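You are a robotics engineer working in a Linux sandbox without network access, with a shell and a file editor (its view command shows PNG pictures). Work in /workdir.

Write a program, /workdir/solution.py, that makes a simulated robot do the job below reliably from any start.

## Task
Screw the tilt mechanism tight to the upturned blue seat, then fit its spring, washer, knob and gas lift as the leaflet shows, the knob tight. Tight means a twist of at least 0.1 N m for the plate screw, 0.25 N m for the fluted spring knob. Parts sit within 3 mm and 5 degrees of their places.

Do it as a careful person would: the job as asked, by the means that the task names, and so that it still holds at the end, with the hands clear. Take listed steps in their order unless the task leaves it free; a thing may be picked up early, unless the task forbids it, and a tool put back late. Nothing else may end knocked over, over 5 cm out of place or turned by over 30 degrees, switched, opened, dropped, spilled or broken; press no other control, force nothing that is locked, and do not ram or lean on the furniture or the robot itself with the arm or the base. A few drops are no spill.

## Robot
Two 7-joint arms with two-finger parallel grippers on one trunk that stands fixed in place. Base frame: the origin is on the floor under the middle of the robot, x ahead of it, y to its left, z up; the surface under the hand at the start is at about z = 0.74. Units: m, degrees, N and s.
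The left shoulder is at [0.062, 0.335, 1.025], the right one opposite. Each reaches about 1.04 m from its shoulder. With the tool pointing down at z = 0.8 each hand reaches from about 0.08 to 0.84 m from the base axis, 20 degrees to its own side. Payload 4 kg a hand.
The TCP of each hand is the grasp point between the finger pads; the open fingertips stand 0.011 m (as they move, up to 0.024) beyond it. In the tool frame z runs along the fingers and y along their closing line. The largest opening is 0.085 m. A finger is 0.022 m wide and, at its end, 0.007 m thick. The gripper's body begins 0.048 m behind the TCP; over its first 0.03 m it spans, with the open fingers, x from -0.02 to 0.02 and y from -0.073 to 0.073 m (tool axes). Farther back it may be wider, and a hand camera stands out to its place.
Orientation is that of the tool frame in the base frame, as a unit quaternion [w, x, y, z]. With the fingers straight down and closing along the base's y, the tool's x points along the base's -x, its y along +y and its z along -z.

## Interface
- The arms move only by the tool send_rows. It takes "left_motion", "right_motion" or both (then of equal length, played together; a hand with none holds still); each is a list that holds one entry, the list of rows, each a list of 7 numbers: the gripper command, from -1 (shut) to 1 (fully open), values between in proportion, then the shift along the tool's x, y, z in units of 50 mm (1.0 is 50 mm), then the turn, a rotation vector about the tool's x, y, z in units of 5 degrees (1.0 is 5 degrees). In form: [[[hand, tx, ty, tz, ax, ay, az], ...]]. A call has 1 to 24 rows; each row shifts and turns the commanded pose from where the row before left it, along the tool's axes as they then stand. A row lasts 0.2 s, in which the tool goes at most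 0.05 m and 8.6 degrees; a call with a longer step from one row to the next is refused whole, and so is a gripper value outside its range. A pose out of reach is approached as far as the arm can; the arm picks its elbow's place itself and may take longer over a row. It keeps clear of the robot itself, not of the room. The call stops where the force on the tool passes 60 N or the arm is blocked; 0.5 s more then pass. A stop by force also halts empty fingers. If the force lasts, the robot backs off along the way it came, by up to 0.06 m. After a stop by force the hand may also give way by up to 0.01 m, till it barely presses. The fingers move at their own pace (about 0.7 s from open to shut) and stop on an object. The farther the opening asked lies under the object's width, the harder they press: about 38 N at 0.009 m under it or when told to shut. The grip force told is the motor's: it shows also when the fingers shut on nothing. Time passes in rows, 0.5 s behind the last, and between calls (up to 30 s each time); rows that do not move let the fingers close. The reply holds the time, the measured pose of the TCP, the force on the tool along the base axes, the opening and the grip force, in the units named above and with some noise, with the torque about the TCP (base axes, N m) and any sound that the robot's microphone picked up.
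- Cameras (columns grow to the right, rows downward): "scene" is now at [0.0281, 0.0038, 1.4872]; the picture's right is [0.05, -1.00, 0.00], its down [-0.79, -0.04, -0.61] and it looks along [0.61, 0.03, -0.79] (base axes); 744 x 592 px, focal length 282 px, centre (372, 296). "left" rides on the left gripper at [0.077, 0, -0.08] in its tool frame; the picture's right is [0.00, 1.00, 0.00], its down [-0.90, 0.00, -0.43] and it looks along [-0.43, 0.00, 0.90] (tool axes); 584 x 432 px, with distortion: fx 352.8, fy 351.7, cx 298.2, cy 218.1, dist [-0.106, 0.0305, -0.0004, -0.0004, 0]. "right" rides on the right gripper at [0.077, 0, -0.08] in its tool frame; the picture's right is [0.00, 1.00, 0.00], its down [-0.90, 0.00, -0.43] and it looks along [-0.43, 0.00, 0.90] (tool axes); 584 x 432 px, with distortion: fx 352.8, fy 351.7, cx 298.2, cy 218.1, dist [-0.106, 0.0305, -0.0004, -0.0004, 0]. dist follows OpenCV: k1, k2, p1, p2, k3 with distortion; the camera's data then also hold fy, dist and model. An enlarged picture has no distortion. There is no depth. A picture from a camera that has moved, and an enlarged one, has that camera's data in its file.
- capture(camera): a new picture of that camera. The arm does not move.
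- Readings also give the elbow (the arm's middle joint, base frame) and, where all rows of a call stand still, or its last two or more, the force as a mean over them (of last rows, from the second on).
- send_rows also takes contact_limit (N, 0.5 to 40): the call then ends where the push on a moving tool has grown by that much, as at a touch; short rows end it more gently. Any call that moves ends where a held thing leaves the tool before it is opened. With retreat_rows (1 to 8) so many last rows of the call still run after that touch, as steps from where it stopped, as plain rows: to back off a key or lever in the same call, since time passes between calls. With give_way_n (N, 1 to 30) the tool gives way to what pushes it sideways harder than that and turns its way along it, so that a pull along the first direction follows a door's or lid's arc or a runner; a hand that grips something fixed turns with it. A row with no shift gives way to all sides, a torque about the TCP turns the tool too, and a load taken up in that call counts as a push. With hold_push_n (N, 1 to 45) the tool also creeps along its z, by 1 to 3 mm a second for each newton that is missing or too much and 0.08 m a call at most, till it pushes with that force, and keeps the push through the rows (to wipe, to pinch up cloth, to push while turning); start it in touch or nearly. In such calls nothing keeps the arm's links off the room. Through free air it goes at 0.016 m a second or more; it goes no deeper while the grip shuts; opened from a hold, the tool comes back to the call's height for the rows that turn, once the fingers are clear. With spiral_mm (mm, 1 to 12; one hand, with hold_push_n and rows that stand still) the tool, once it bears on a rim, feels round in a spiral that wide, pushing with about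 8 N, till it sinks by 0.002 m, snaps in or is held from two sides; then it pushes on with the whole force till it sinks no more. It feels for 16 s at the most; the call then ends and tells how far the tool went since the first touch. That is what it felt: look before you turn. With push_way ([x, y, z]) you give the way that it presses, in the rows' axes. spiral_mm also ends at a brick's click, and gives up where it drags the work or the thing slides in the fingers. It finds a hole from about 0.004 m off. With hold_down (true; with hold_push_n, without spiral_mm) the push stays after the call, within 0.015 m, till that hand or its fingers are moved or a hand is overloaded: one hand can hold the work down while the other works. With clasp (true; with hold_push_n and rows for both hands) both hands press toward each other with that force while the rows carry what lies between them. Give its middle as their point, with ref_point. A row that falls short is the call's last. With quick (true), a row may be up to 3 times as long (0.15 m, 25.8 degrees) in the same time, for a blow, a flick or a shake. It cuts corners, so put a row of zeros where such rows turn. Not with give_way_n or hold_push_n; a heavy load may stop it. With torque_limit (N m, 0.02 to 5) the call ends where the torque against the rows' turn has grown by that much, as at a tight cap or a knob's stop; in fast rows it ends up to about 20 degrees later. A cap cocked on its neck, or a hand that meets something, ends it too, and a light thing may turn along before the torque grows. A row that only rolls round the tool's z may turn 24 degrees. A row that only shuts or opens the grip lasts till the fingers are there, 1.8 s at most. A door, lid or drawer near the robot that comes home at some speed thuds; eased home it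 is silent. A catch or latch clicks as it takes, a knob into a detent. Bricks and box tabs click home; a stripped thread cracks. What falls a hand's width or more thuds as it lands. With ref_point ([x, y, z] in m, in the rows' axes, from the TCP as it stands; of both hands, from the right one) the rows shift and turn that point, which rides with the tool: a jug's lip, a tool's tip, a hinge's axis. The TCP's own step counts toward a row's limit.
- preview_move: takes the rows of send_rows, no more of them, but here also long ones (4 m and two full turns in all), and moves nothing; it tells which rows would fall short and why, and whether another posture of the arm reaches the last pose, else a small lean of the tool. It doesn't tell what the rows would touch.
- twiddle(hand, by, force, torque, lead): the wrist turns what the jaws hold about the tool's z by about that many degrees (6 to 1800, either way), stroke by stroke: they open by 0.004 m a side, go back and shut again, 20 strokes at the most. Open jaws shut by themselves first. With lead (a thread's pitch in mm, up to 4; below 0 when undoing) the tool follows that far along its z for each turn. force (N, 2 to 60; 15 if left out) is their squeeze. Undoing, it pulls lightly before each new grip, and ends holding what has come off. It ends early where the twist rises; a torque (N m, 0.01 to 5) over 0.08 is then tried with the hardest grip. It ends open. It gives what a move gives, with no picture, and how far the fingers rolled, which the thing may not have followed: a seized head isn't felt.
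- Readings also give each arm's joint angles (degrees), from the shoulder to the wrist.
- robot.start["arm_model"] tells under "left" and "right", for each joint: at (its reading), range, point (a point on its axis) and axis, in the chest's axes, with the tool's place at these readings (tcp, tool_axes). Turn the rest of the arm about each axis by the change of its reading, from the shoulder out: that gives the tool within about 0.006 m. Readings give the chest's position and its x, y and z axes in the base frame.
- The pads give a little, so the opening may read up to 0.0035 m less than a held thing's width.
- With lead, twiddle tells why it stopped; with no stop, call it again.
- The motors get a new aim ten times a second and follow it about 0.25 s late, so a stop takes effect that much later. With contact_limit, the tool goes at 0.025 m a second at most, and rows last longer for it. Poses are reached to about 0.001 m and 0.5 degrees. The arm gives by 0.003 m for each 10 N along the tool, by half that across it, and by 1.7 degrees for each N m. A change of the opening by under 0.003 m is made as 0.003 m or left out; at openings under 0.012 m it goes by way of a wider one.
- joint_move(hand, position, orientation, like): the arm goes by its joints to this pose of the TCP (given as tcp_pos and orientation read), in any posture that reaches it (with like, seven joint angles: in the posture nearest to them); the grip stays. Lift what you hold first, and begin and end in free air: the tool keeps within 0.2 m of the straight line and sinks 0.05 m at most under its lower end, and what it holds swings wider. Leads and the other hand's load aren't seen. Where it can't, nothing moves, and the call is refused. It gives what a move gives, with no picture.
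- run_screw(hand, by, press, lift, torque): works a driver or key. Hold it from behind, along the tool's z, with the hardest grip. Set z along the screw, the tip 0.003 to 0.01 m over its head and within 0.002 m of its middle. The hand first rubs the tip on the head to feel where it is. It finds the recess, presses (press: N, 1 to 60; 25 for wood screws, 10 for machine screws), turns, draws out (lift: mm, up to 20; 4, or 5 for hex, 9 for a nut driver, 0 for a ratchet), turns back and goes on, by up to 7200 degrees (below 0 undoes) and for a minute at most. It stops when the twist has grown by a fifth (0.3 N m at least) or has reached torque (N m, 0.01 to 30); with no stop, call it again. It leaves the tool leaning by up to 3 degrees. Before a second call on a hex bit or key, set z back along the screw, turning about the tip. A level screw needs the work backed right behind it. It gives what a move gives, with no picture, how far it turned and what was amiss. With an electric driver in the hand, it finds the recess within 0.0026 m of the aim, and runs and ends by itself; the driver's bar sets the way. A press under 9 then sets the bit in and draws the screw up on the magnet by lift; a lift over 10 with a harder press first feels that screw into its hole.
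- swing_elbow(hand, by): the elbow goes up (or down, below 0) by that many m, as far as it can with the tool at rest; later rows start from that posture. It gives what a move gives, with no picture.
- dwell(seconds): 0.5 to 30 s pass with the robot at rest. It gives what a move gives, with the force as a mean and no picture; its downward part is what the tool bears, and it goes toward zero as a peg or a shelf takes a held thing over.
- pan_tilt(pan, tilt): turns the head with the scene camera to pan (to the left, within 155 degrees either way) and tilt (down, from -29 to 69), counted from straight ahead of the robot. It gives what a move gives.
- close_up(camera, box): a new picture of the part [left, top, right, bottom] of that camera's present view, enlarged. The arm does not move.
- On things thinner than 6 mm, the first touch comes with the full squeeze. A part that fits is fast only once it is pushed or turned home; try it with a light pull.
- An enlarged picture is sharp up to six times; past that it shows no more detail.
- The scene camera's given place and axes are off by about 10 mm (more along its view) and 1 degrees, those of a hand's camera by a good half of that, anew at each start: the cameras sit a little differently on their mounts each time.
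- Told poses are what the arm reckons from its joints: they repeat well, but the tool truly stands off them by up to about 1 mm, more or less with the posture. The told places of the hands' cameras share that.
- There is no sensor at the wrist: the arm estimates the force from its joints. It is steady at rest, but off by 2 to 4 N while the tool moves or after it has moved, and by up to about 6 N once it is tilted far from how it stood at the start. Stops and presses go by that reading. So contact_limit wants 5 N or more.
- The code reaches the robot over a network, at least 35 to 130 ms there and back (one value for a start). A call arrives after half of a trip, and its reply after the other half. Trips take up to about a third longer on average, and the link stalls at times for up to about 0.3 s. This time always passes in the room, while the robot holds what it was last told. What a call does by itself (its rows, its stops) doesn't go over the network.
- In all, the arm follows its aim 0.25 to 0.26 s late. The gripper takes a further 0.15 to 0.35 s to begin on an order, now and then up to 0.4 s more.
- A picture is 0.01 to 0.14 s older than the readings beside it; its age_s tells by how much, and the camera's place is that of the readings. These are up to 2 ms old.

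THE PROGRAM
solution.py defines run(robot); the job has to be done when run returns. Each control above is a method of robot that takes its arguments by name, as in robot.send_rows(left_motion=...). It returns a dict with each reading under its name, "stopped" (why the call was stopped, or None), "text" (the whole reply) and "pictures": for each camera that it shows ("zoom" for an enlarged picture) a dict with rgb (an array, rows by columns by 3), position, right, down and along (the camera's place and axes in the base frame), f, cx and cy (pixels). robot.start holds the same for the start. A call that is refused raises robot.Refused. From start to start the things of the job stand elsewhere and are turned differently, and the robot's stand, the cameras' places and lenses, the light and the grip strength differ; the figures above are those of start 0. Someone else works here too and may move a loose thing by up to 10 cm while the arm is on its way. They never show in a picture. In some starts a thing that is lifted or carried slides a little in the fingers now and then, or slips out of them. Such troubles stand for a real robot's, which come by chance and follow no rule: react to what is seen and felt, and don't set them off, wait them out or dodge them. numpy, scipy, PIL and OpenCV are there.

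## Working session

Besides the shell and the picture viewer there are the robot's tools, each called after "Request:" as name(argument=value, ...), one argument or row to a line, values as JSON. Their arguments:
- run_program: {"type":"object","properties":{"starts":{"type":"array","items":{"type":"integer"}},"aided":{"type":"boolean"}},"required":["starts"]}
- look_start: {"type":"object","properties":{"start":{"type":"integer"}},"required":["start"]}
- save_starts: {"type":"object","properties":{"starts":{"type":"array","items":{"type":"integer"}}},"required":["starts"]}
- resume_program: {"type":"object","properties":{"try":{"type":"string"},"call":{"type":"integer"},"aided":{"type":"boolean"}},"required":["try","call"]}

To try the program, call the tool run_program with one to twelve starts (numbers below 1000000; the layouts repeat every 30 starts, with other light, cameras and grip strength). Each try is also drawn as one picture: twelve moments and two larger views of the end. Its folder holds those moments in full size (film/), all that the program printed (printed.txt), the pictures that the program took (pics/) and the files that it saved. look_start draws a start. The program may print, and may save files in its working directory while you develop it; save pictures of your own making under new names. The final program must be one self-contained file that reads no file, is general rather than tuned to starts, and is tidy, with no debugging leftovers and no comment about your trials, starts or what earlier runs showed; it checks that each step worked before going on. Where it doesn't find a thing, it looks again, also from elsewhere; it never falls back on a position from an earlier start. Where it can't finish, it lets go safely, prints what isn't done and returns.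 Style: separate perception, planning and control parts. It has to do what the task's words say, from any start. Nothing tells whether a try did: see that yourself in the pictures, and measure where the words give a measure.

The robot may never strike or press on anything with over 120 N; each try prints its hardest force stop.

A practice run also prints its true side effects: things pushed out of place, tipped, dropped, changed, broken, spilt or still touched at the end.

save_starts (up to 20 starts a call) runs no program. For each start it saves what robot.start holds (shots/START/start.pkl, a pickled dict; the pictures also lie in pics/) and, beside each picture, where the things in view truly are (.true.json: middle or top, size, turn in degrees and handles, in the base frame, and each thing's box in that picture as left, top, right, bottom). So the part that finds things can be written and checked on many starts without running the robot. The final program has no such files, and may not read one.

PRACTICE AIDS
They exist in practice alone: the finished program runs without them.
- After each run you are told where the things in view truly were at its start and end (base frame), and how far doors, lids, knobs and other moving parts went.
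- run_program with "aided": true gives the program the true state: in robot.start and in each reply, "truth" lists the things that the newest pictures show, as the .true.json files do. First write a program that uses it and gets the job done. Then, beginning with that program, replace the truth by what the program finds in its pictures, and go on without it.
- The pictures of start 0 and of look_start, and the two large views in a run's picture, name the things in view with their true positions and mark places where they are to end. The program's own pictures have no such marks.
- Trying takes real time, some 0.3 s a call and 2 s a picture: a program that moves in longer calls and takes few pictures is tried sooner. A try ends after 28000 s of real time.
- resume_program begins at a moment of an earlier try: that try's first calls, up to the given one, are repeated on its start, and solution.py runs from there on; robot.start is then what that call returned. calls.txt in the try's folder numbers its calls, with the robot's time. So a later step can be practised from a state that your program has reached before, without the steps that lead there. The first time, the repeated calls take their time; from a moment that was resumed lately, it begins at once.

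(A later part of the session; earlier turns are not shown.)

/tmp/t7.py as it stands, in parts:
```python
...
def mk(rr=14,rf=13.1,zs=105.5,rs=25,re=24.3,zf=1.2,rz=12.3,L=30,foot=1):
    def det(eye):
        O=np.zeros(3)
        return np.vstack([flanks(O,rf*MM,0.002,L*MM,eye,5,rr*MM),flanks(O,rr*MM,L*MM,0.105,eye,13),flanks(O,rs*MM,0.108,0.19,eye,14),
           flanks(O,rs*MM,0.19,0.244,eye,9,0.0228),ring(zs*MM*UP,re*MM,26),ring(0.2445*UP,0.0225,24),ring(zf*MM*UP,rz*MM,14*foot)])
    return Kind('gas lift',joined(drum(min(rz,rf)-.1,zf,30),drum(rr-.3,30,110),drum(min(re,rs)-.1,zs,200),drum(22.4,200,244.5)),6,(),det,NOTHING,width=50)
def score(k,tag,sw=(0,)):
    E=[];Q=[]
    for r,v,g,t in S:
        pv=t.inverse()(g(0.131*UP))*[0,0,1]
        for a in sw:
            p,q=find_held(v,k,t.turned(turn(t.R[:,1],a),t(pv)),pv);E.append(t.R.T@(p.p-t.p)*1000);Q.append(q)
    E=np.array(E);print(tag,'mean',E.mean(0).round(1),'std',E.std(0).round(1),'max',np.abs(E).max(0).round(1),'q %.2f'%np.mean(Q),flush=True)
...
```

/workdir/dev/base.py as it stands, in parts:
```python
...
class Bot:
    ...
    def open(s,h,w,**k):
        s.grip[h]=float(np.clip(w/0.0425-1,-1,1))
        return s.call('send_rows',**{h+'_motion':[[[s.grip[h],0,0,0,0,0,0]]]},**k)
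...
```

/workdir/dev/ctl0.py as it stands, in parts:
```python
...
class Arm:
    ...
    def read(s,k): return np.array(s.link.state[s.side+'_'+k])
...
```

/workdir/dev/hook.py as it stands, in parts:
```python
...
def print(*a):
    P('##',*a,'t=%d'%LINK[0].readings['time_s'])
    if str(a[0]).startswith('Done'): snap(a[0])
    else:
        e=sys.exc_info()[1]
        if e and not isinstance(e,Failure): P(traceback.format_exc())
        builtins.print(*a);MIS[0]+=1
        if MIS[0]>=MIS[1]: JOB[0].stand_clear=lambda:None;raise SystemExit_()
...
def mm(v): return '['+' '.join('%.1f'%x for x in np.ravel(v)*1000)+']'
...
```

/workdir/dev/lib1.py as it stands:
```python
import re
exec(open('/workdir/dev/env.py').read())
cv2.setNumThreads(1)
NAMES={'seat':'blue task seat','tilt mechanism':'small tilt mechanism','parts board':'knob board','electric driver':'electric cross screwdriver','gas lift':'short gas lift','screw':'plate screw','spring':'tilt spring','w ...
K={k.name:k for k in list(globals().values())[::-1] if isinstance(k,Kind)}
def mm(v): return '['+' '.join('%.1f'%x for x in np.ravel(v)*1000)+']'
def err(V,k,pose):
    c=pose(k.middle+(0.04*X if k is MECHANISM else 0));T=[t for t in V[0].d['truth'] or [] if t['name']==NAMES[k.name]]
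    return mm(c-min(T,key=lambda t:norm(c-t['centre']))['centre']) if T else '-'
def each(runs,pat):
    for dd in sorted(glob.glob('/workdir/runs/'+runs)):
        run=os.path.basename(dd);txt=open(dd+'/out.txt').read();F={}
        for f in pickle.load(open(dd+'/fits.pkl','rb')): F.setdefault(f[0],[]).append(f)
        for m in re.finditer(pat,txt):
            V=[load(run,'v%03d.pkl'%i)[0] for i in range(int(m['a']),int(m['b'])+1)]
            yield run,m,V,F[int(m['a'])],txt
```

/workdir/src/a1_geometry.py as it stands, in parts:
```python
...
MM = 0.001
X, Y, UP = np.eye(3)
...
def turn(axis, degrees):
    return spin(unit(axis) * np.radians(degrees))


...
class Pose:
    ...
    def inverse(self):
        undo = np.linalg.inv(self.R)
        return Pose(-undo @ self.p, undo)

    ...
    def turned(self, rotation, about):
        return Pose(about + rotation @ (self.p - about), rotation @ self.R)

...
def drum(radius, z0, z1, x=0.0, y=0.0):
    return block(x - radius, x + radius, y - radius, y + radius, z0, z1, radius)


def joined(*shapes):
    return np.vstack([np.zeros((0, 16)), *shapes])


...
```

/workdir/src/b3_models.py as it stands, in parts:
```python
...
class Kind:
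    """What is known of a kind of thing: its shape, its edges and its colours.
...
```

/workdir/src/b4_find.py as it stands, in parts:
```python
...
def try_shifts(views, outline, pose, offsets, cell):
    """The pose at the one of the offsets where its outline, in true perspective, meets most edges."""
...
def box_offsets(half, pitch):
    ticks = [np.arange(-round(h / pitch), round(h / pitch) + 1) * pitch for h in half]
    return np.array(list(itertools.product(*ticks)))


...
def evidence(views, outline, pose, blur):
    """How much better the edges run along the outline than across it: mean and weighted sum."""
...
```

```bash
cd /workdir && cat > /tmp/t8.py <<'E'
__name__='x';exec(open('/tmp/t7.py').read())
for kw in [dict(rr=13.75,zs=105.9,rs=24.7,re=24.1),dict(rr=13.75,zs=105.9,rs=24.7,re=24.1,rf=12.8),dict(rr=13.6,zs=105.9,rs=24.6,re=24.1),dict(rr=13.8,zs=105.8,rs=24.7,re=24.3,zf=0.5,rz=12)]:
    k=mk(**kw);score(k,kw);score(k,'  3',(3,-3));score(k,'  7',(7,-7))
k=Kind('gas lift',joined(drum(12.4,1,30),drum(13.7,6,110),drum(24.5,106,245)),6,width=50);score(k,'solids');score(k,'  3',(3,-3));score(k,'  7',(7,-7))
k=Kind('gas lift',joined(drum(13.6,2.5,110),drum(24.6,106.3,245)),6,width=50);score(k,'solids2');score(k,'  3',(3,-3));score(k,'  7',(7,-7))
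E
time python3 /tmp/t8.py
```

```text
{'rr': 13.75, 'zs': 105.9, 'rs': 24.7, 're': 24.1} mean [ 0.4  0.2 -0.1] std [1.2 0.9 0.3] max [4.1 2.  1. ] q 0.70
  3 mean [1.5 0.2 0.2] std [4.3 0.9 0.6] max [12.   2.3  1.9] q 0.66
  7 mean [2.  0.2 1.5] std [10.7  0.8  2.5] max [19.3  2.2  9.1] q 0.55
{'rr': 13.75, 'zs': 105.9, 'rs': 24.7, 're': 24.1, 'rf': 12.8} mean [ 0.4  0.3 -0.1] std [1.5 0.9 0.4] max [6.2 2.  1.4] q 0.70
  3 mean [1.5 0.3 0.2] std [4.2 0.9 0.6] max [12.   2.4  1.9] q 0.66
  7 mean [2.1 0.4 1.2] std [10.9  0.8  2.7] max [25.9  2.2  9.3] q 0.56
{'rr': 13.6, 'zs': 105.9, 'rs': 24.6, 're': 24.1} mean [ 0.   0.2 -0.1] std [1.2 0.9 0.3] max [4.2 1.9 1. ] q 0.70
  3 mean [1.1 0.2 0.1] std [3.8 0.9 0.5] max [7.  2.2 1.4] q 0.67
  7 mean [2.1 0.2 1.1] std [10.5  0.9  2.2] max [21.   2.1  9.1] q 0.56
{'rr': 13.8, 'zs': 105.8, 'rs': 24.7, 're': 24.3, 'zf': 0.5, 'rz': 12} mean [0.3 0.2 0. ] std [0.9 0.9 0.3] max [2.7 2.  0.6] q 0.69
  3 mean [1.8 0.3 0.3] std [3.8 0.9 0.5] max [7.9 2.2 1.3] q 0.66
  7 mean [1.9 0.3 1.4] std [10.7  0.8  2.5] max [26.2  2.3  9.3] q 0.55
solids mean [-0.2  0.2 -0.1] std [0.9 0.8 0.2] max [2.  1.8 0.5] q 0.66
  3 mean [1.7 0.3 0.2] std [4.5 0.8 0.6] max [13.4  2.1  2.1] q 0.63
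  7 mean [1.5 0.4 1.2] std [12.1  0.8  2. ] max [25.5  2.1  7.6] q 0.52
solids2 mean [ 0.7  0.1 -0.2] std [1.6 0.8 0.3] max [6.4 1.8 1.1] q 0.71
  3 mean [1.7 0.2 0. ] std [3.5 0.9 0.4] max [6.8 2.2 1.5] q 0.66
  7 mean [3.1 0.4 1.2] std [10.2  1.   2.5] max [19.9  2.5  9.2] q 0.56
real	0m44.733s
user	0m44.520s
sys	0m0.368s
```

```bash
cd /workdir && cat > /tmp/t9.py <<'E'
__name__='x';exec(open('/tmp/t7.py').read())
def dense(v,k,g,pv,blur=0.35):
    # swing x slide x lateral
    best=[]
    for a in np.arange(-16,16.1,1.0):
        sw=g.turned(turn(g.R[:,1],a),g(pv));b=(-9,None)
        for c in (-0.6,0,0.6):
            s2=sw.turned(turn(sw.R[:,0],c),g(pv))
            p=try_shifts([v],k.outline,s2,box_offsets([0.001,0.0005,0.004],0.5*MM)@s2.R.T,0.8*MM)
            q=evidence([v],k.outline,p,blur*MM)[0]
            if q>b[0]: b=(q,p)
        best.append((b[0],a,b[1]))
    return best
for name,k in (('cone',mk(rr=13.75,zs=105.9,rs=24.7,re=24.1)),('solids2',Kind('gas lift',joined(drum(13.6,2.5,110),drum(24.6,106.3,245)),6,width=50))):
  print(name)
  for r,v,g,t in S:
    pv=t.inverse()(g(0.131*UP))*[0,0,1]
    B=dense(v,k,t,pv);q,a,p=max(B,key=lambda b:b[0])
    print(r[4:],'%+.0f'%a,'%.2f'%q,mm(t.R.T@(p.p-t.p)),' '.join('%2.0f'%(100*b[0]) for b in B[::2]),flush=True)
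E
time python3 /tmp/t9.py
```

```text
cone
start16 +0 0.73 [1.0 0.0 -2.0] 57 62 62 66 68 71 70 71 73 63 57 51 45 43 43 42 41
start2 +0 0.72 [1.0 -1.9 -1.0] 68 67 68 68 70 71 71 69 72 62 62 60 61 58 53 46 40
start28 +1 0.75 [-2.3 0.5 -1.0] 61 64 65 66 68 71 72 73 74 73 64 54 54 48 47 38 32
start35 -2 0.74 [5.6 -0.5 -0.4] 59 62 63 63 66 68 69 74 73 67 64 55 52 47 44 43 40
start44 -3 0.75 [7.8 -0.0 0.2] 63 66 68 70 70 73 74 74 74 66 62 59 56 53 50 45 44
start4 +1 0.73 [-1.3 -0.9 -1.5] 54 56 59 62 66 67 68 70 73 72 66 59 56 50 48 47 39
start7 +0 0.70 [1.0 0.9 -0.5] 53 59 58 56 64 67 67 69 70 67 59 55 51 50 50 47 43
start24 +0 0.80 [1.0 -0.0 0.0] 58 60 62 62 62 66 69 72 80 71 63 50 47 45 43 41 41
start24 -4 0.74 [10.3 0.5 -0.1] 65 67 70 70 68 72 74 70 73 63 53 47 46 45 45 46 40
start26 -10 0.72 [22.0 1.8 3.4] 65 69 72 72 68 68 71 70 69 69 63 56 53 51 52 48 46
start29 +0 0.80 [-1.0 0.5 1.5] 57 63 68 66 72 70 70 70 80 72 65 60 54 51 49 49 50
start29 +0 0.75 [1.0 -0.5 0.5] 58 60 61 68 70 72 74 74 75 67 58 53 50 48 44 42 36
start40 +0 0.76 [1.0 -1.4 -1.0] 66 68 70 71 72 67 68 70 76 71 63 54 51 46 46 43 37
start47 -1 0.75 [1.4 -0.5 1.0] 53 66 68 70 70 71 68 69 74 67 64 55 53 50 42 43 39
start49 +0 0.79 [0.5 1.8 0.5] 45 49 51 60 65 75 76 73 79 76 66 57 54 46 46 44 43
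start49 +0 0.69 [0.5 1.9 0.5] 55 56 59 60 63 66 67 67 69 68 59 57 52 51 51 47 45
start49 -5 0.71 [11.8 0.5 1.5] 62 65 68 70 69 70 70 66 66 70 64 57 52 47 47 44 39
start49 -5 0.69 [10.3 1.4 1.4] 62 65 67 68 67 68 68 67 67 68 60 56 50 48 45 42 40
start50 -1 0.73 [2.3 -0.0 0.0] 55 55 56 61 64 68 68 70 73 68 58 52 44 41 37 29 26
start50 -7 0.73 [15.2 0.8 2.4] 60 61 65 71 72 73 71 70 67 62 57 58 56 52 44 41 33
start50 -7 0.73 [15.2 0.8 1.9] 60 61 67 71 72 72 69 70 68 61 57 56 54 50 46 38 33
start52 +0 0.71 [1.0 1.9 -0.5] 55 57 57 56 60 66 68 70 71 68 57 57 49 47 45 46 43
start52 -3 0.73 [7.8 0.5 -0.8] 57 61 65 67 67 70 72 72 71 66 62 59 52 49 48 46 47
solids2
start16 -3 0.73 [7.4 -0.0 -0.3] 64 65 64 64 68 72 72 69 70 61 56 49 45 43 40 41 41
start2 +0 0.75 [1.0 -1.9 -0.5] 69 70 68 66 71 72 72 69 75 63 66 60 63 57 49 45 37
start28 +0 0.77 [1.0 0.0 -1.0] 64 66 68 66 66 70 73 73 77 67 61 57 53 47 45 39 37
start35 -1 0.77 [3.3 -0.5 0.0] 60 64 63 61 67 71 73 77 73 68 64 57 51 48 41 46 39
start44 -4 0.74 [8.6 -0.0 0.8] 60 64 71 70 70 71 74 71 73 67 58 57 54 53 48 45 43
start4 +0 0.74 [0.5 -0.0 -0.5] 55 57 60 61 65 64 68 68 74 72 65 61 56 51 48 47 38
start7 +0 0.72 [1.0 -0.0 -0.5] 55 56 54 66 70 68 68 68 72 62 59 56 53 50 50 44 41
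start24 -1 0.80 [1.8 0.0 1.0] 59 60 63 65 65 65 69 73 77 67 61 55 48 45 45 42 39
start24 -4 0.73 [9.2 0.5 1.3] 65 67 71 68 67 71 73 70 68 62 54 48 47 45 46 43 41
start26 -5 0.72 [10.0 0.5 1.9] 63 67 68 68 69 72 71 68 71 69 59 55 54 56 52 48 45
start29 +0 0.80 [0.0 0.5 1.0] 58 64 65 67 72 70 70 73 80 69 65 58 51 50 49 50 51
start29 +0 0.77 [1.0 -1.9 0.0] 62 60 61 69 72 74 73 72 77 64 56 55 52 50 44 36 34
start40 -1 0.76 [1.8 -0.9 0.0] 66 71 73 74 70 68 68 72 74 70 64 54 50 48 45 40 38
start47 -5 0.73 [13.0 0.5 1.1] 53 68 69 70 71 72 71 68 72 67 63 57 51 47 44 43 42
start49 -3 0.78 [10.2 2.3 -2.2] 45 49 52 60 67 72 76 78 76 71 66 59 51 49 44 43 43
start49 +0 0.69 [1.0 1.9 0.0] 55 57 57 58 60 66 66 65 69 64 61 60 53 49 49 48 48
start49 +0 0.75 [1.0 -0.0 -0.5] 62 64 69 68 68 71 70 67 75 69 64 57 49 50 48 44 42
start49 +0 0.72 [-0.0 0.5 0.0] 61 62 67 66 68 66 67 68 72 67 65 57 49 47 44 44 42
start50 -2 0.72 [5.1 0.9 -0.4] 57 57 58 61 69 70 70 72 69 69 59 56 46 47 41 35 30
start50 -8 0.71 [16.9 0.0 3.1] 60 60 63 70 71 70 67 68 67 64 59 60 57 52 46 40 33
start50 -7 0.71 [16.3 0.9 1.5] 61 61 64 70 71 69 68 70 68 63 61 60 55 51 47 40 34
start52 +0 0.72 [1.0 0.5 -0.5] 55 57 57 55 57 66 68 66 72 66 59 54 47 48 44 43 43
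start52 -6 0.74 [12.4 0.5 1.1] 54 59 61 66 70 74 73 71 72 63 60 58 51 50 51 46 46
real	0m40.550s
user	0m40.354s
sys	0m0.288s
```

```bash
cd /workdir; ls; wc -l src/*.py; cat build.sh; cat dev/hook.py
```

```text
__pycache__
build.sh
dev
old
pics
runs
shots
solution.py
src
start0
tab.py
   222 src/a1_geometry.py
    31 src/a2_shapes.py
   247 src/b1_view.py
    44 src/b2_calibrate.py
   215 src/b3_models.py
   354 src/b4_find.py
    93 src/c1_kin.py
   221 src/c2_world.py
   207 src/c3_grips.py
   179 src/d_control.py
   370 src/e_worker.py
   631 src/f_job.py
  2814 total
#!/bin/bash
# usage: build.sh [extra files...]
cd /workdir; cat src/[a-z]*.py "$@" > solution.py; python3 -m py_compile solution.py && wc -l solution.py
python3 dev/names.py

# ---------------- dev hook ----------------
import pickle,time,traceback,sys,os,builtins
np.set_printoptions(precision=4,suppress=True,linewidth=200);cv2.setNumThreads(1)
TRACE=open('trace.txt','w');OUT=open('out.txt','w');NV=[0];LINK=[None];JOB=[None];TR={}
def P(*a): builtins.print('%d'%getattr(LINK[0],'n',0),*a,file=OUT,flush=True)
def print(*a):
    P('##',*a,'t=%d'%LINK[0].readings['time_s'])
    if str(a[0]).startswith('Done'): snap(a[0])
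    else:
        e=sys.exc_info()[1]
        if e and not isinstance(e,Failure): P(traceback.format_exc())
        builtins.print(*a);MIS[0]+=1
        if MIS[0]>=MIS[1]: JOB[0].stand_clear=lambda:None;raise SystemExit_()
class SystemExit_(Exception): pass
MIS=[0,9]
def mm(v): return '['+' '.join('%.1f'%x for x in np.ravel(v)*1000)+']'
def extra(o):
    return [l[:160] for l in o['text'].split('\n') if l.strip() and not l.startswith(('time_s','left_','right_','chest','head pan','left joints','right joints'))]
_call=Link.call
def call(s,control,**k):
    LINK[0]=s;s.n=getattr(s,'n',0)+1
    try: o=_call(s,control,**k)
    except Failure as e: P('  refused',str(e)[:60],'like' in k and (np.round(s.readings[k['hand']+'_joint angles']).astype(int),np.round(k['like']).astype(int)));raise
    if 'left_tcp_pos' in o:
        h=k.get('hand') or ('left' if 'left_motion' in k else 'right')
        builtins.print(s.n,'%.1f'%o['time_s'],control,h[0],len(k.get(h+'_motion',[[]])[0]),{a:b for a,b in k.items() if not a.endswith('motion') and a not in('like','orientation','position','hand','push_way')} or '',mm(o[h+'_tcp_pos']),'F',o[h+'_contact_force'],'T',o[h+'_wrist_torque'],'op',mm(o[h+'_opening']),str(o['stopped'] or '')[:40],file=TRACE,flush=True)
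    if o.get('truth'):
        s.truth=o['truth']
    if control=='preview_move':
        if 'would fall short' in str(o): P('  preview',str(o['text'])[:150].replace('\n',' '))
    elif control not in('close_up','capture'):
        e=[x for x in extra(o) if 'heard' in x or 'stop' not in x.lower()[:12]]
        if control=='joint_move': P('  joint_move',k['hand'],np.round(o[k['hand']+'_joint angles']).astype(int))
        if (o['stopped'] and not 'contact_limit' in k) or any('heard' in x for x in e) or (o['stopped'] and 'left the' in o['stopped']): P('  ',control,str(o['stopped'])[:150],[x for x in e if 'heard' in x])
    return o
Link.call=call
NAMES={'seat':'blue task seat','tilt mechanism':'small tilt mechanism','parts board':'knob board','electric driver':'electric cross screwdriver','gas lift':'short gas lift','screw':'plate screw','spring':'tilt spring','washer':'spring washer','knob':'fluted spring knob'}
def true(name): return [t for t in getattr(LINK[0],'truth',None) or [] if t['name']==NAMES.get(name,name)]
def vs(kind,pose):
    c=pose(kind.middle+(0.04*X if kind is MECHANISM else 0));T=true(kind.name)
    if not T: return 'no truth'
    t=min(T,key=lambda t:norm(c-t['centre']));return 'err %s tilt %.0f/%s'%(mm(c-t['centre']),pose.tilt,t.get('tilt'))
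def keep(view,tag,**k):
    NV[0]+=1;s=LINK[0];view.name=NV[0]
    pickle.dump(dict(png=cv2.imencode('.png',view.rgb.astype(np.uint8))[1],f=view.f,cx=view.centre[0]+.5,cy=view.centre[1]+.5,p=view.pose.p,R=view.pose.R,tag=tag,n=s.n,truth=getattr(s,'truth',None),
      readings={a:b for a,b in s.readings.items() if a not in('pictures','truth','text','arm_model')},**k),open(f'v{NV[0]:03d}.pkl','wb'))
    return view
_look=Arm.look
def look(s,point=None,half=0.05):
    f=sys._getframe(1)
    while f.f_code.co_name in('_shoot','<listcomp>','survey','try_survey','wrapped'): f=f.f_back
    return keep(_look(s,point,half),s.side[0]+' '+f.f_code.co_name,mount=(s.mount.p,s.mount.R),point=point)
Arm.look=look
def spy(owner,name,after=None,before=None):
    f=owner[name] if isinstance(owner,dict) else getattr(owner,name)
    def wrapped(*a,**k):
        if before: before(*a,**k)
        r=f(*a,**k)
        if after: after(r,*a,**k)
        return r
    if isinstance(owner,dict): owner[name]=wrapped
    else: setattr(owner,name,wrapped)
G=globals();FITS=[]
def vn(views): return 'v%d-%d'%(views[0].name,views[-1].name)
def fit(views,outline,pose,guess=None):
    for v in views: FITS.append((v.name,placed(outline(pose.inverse()(v.eye)),pose)[:,:3].astype(np.float32),guess and (guess.p,guess.R),(pose.p,pose.R)))
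    pickle.dump(FITS,open('fits.pkl','wb'))
def pitch_of(t): return round(np.degrees(np.arcsin(-t.R[2,0])))
spy(G,'find_mount',lambda r,*a:P('mount',mm(r[0].p-MOUNT.p),'%.2f'%r[1]))
spy(G,'find_level',lambda r,V,k,g,h,y,o=None,**kw:(fit(V,o or k.outline,r[0],g),P('level',k.name,vn(V),mm(r[0].p),'%.1f'%r[0].yaw,'q %.2f'%r[1],vs(k,r[0]))))
spy(G,'find_round',lambda r,V,k,m,*a,**kw:(fit(V,k.outline,r[0],Pose(m)),P('round',k.name,vn(V),mm(r[0](k.middle)),'from',mm(m-r[0](k.middle)),'q %.2f'%r[1],vs(k,r[0]))))
spy(G,'find_near',lambda r,V,o,p,*a:P(' near: no views') if not V else (fit(V,o,r[0],p),P(' near',sys._getframe(2).f_code.co_name,vn(V),mm(r[0].p-p.p),'q %.2f'%r[1])))
spy(G,'find_held',lambda r,v,k,p,pv:HUSH[0] or (fit([v],k.outline,r[0],p),P(' held',k.name,vn([v]),'foot',mm(r[0].p-p.p),'turn %.1f'%angle(r[0].axis,p.axis),'q %.2f'%r[1],vs(k,r[0]))))
spy(G,'plan_fitting',lambda r,*a:r[0] and P('plan',r[0].side,r[0].thing.kind.name,mm(r[0].thing.middle),'final' if r[1] else 'rest','cost %.1f'%r[0].cost,pitch_of(r[0].take),pitch_of(r[0].leave),'w',mm(r[0].grip.width)))
spy(Worker,'take',lambda r,s,t,g,tool:P(' took',t.kind.name,'op',mm(s.arm.opening),'off',mm(s.arm.pose.p-tool.p),'F',s.arm.force))
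LOW={}
spy(Worker,'lower',lambda r,s,z,*a:LOW.update(n=LOW['n']+1) if 'n' in LOW else P('  lower to',mm(z),'foot',mm(s.foot),'F',s.arm.force))
spy(Worker,'insert',lambda r,s,m,d,e,h,*a:P('  insert',r,'taps',TAPS.pop('n',0),TAPS.pop('z',''),'foot-mouth',mm(s.foot-m)),lambda s,m,*a:TAPS.update(n=0,z='',m=m,w=s))
TAPS={}
spy(Arm,'feel',lambda r,s,o,l=6,v=0:TAPS.update(n=TAPS['n']+1,z=TAPS['z']+' %.1f'%((TAPS['w'].foot-TAPS['m'])[2]*1000)) if 'n' in TAPS and v==0.004 else 0)
spy(Job,'measure',lambda r,s,t,*o:P('measure',t.kind.name,'v%d'%NV[0],mm(t.pose.p),'%.2f'%t.pose.yaw,vs(t.kind,t.pose)))
spy(Job,'screw_height',lambda r,s,V,i:P('screw',i,r[0] and mm(r[0]),'askew',mm(r[1])))
spy(G,'find_flat',lambda r,V,g,o,f=None:(fit(V,o,r[0],g),P(' flat',vn(V),mm(r[0].p-g.p),'%.2f'%(r[0].yaw-g.yaw),'q %.2f'%r[1])))
spy(G,'find_weave',lambda r,b,s,V,m:P(' weave',r and (mm(r.p-s.p),'miss',mm(((r.inverse()@m)(HOLES)-HOLES)[:,:2]))))
spy(Worker,'set_down',lambda r,s,*a:P('  set down, lowerings',LOW.pop('n',0)),lambda *a:LOW.update(n=0))
spy(Job,'proud',lambda r,s,t,f:P('inspect',t.kind.name,mm(r),vs(t.kind,t.pose)))
spy(Worker,'drive',lambda r,s,h:P('  drive',r,'seat',[(t['centre'],t['yaw']) for t in true('seat')]))
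spy(Worker,'reseat',lambda r,s,t,f,rise:P('  reseat (upright) rise',rise))
SI=open('sight.txt','w')
def _si(r,V,k,*a):
    if k in LOOSE_PARTS or k in FALLEN.values():
        for p,sc in r:
            T=true(k.name);builtins.print(k.name,vn(V),'%.3f'%sc,'%.0f'%(1e3*min([norm((p(k.middle)-t['centre'])[:2]) for t in T],default=1)),mm(p.p),file=SI,flush=True)
spy(G,'likely_poses',_si)
def tip_err(pose):
    T=[t for t in getattr(LINK[0],'truth',None) or [] if t['name']=='electric cross screwdriver shaft']
    return 'tip err %s axis err %.1f'%(mm(pose.p-T[0]['pivot']),angle(pose.axis,T[0]['axis'])) if T else ''
spy(G,'find_bit',lambda r,V,p,pv:(fit(V,DRIVER.outline,r[0],p),P(' bit',vn(V),mm(r[0].p-p.p),'q %.2f'%r[1],tip_err(r[0]))))
HUSH=[0]
spy(G,'find_slid',lambda r,v,k,p,pv:(HUSH.__setitem__(0,0),P(' slid',k.name,vn([v]),'foot',mm(r[0].p-p.p),'turn %.1f'%angle(r[0].axis,p.axis),'q %.2f'%r[1])),lambda *a:HUSH.__setitem__(0,1))
spy(G,'find_lying',lambda r,V,k,b,w:(fit(V,k.outline,r[0]),P('lying',k.name,vn(V),mm(r[0](BODY)),'from',mm(b-r[0](BODY)),'way %.0f/%.0f'%(bearing(r[0].axis),w),'q %.2f'%r[1],vs(k,r[0]),tip_err(r[0]) if k is FALLEN_DRIVER else '')))
spy(Worker,'wind',lambda r,s,*a:P('  wind',r))
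spy(Job,'__init__',lambda r,s,robot:(JOB.__setitem__(0,s),LINK.__setitem__(0,s.link)))
def snap(tag):
    j=JOB[0];K={k.name:k for k in list(globals().values())[::-1] if isinstance(k,Kind)};I=j.world.things.index
    pickle.dump(dict(n=j.link.n,things=[(t.kind.name,t.pose.p,t.pose.R,t.sure,t.fitted,t.moves) for t in j.world.things],fixtures=j.world.fixtures,screws={i:I(t) for i,t in j.screws.items()},
        arms={s:(w.arm.mount.p,w.arm.mount.R,w.parked,w.arm.asked) for s,w in j.workers.items()},left=LEFT[0]),open('snap%d.pkl'%j.link.n,'wb'))
LEFT=[None];RESUME=None
_steps=Job.steps
def steps(j):
    S=_steps(j)
    if RESUME:
        d=pickle.load(open(RESUME[0],'rb'));K={k.name:k for k in list(globals().values())[::-1] if isinstance(k,Kind)}
        for n,p,R,a,b,c in d['things']: t=j.world.add(K[n],Pose(p,R));t.sure,t.fitted,t.moves=a,b or (n=='tilt mechanism' and RESUME[1]>1),c
        j.tray=Pose([j.world.things[0].pose.p[0]-.08,j.world.things[0].pose.p[1]+.333,BOARD_TOP]);j.seat,j.mechanism,j.lift,j.board,j.driver=j.world.things[:5];j.world.fixtures=d['fixtures'];j.screws={i:j.world.things[k] for i,k in d['screws'].items()}
        for s,(p,R,pk,ask) in d['arms'].items(): w=j.workers[s];w.arm.mount=Pose(p,R);w.parked=pk;w.arm.asked=ask
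        S=S[RESUME[1]:];j.link.n=d['n']
    return S[:STOP[0]]
STOP=[None];Job.steps=steps
_run=run
def run(robot):
    try: _run(robot)
    except SystemExit_: pass
    except Exception: P(traceback.format_exc());raise
```

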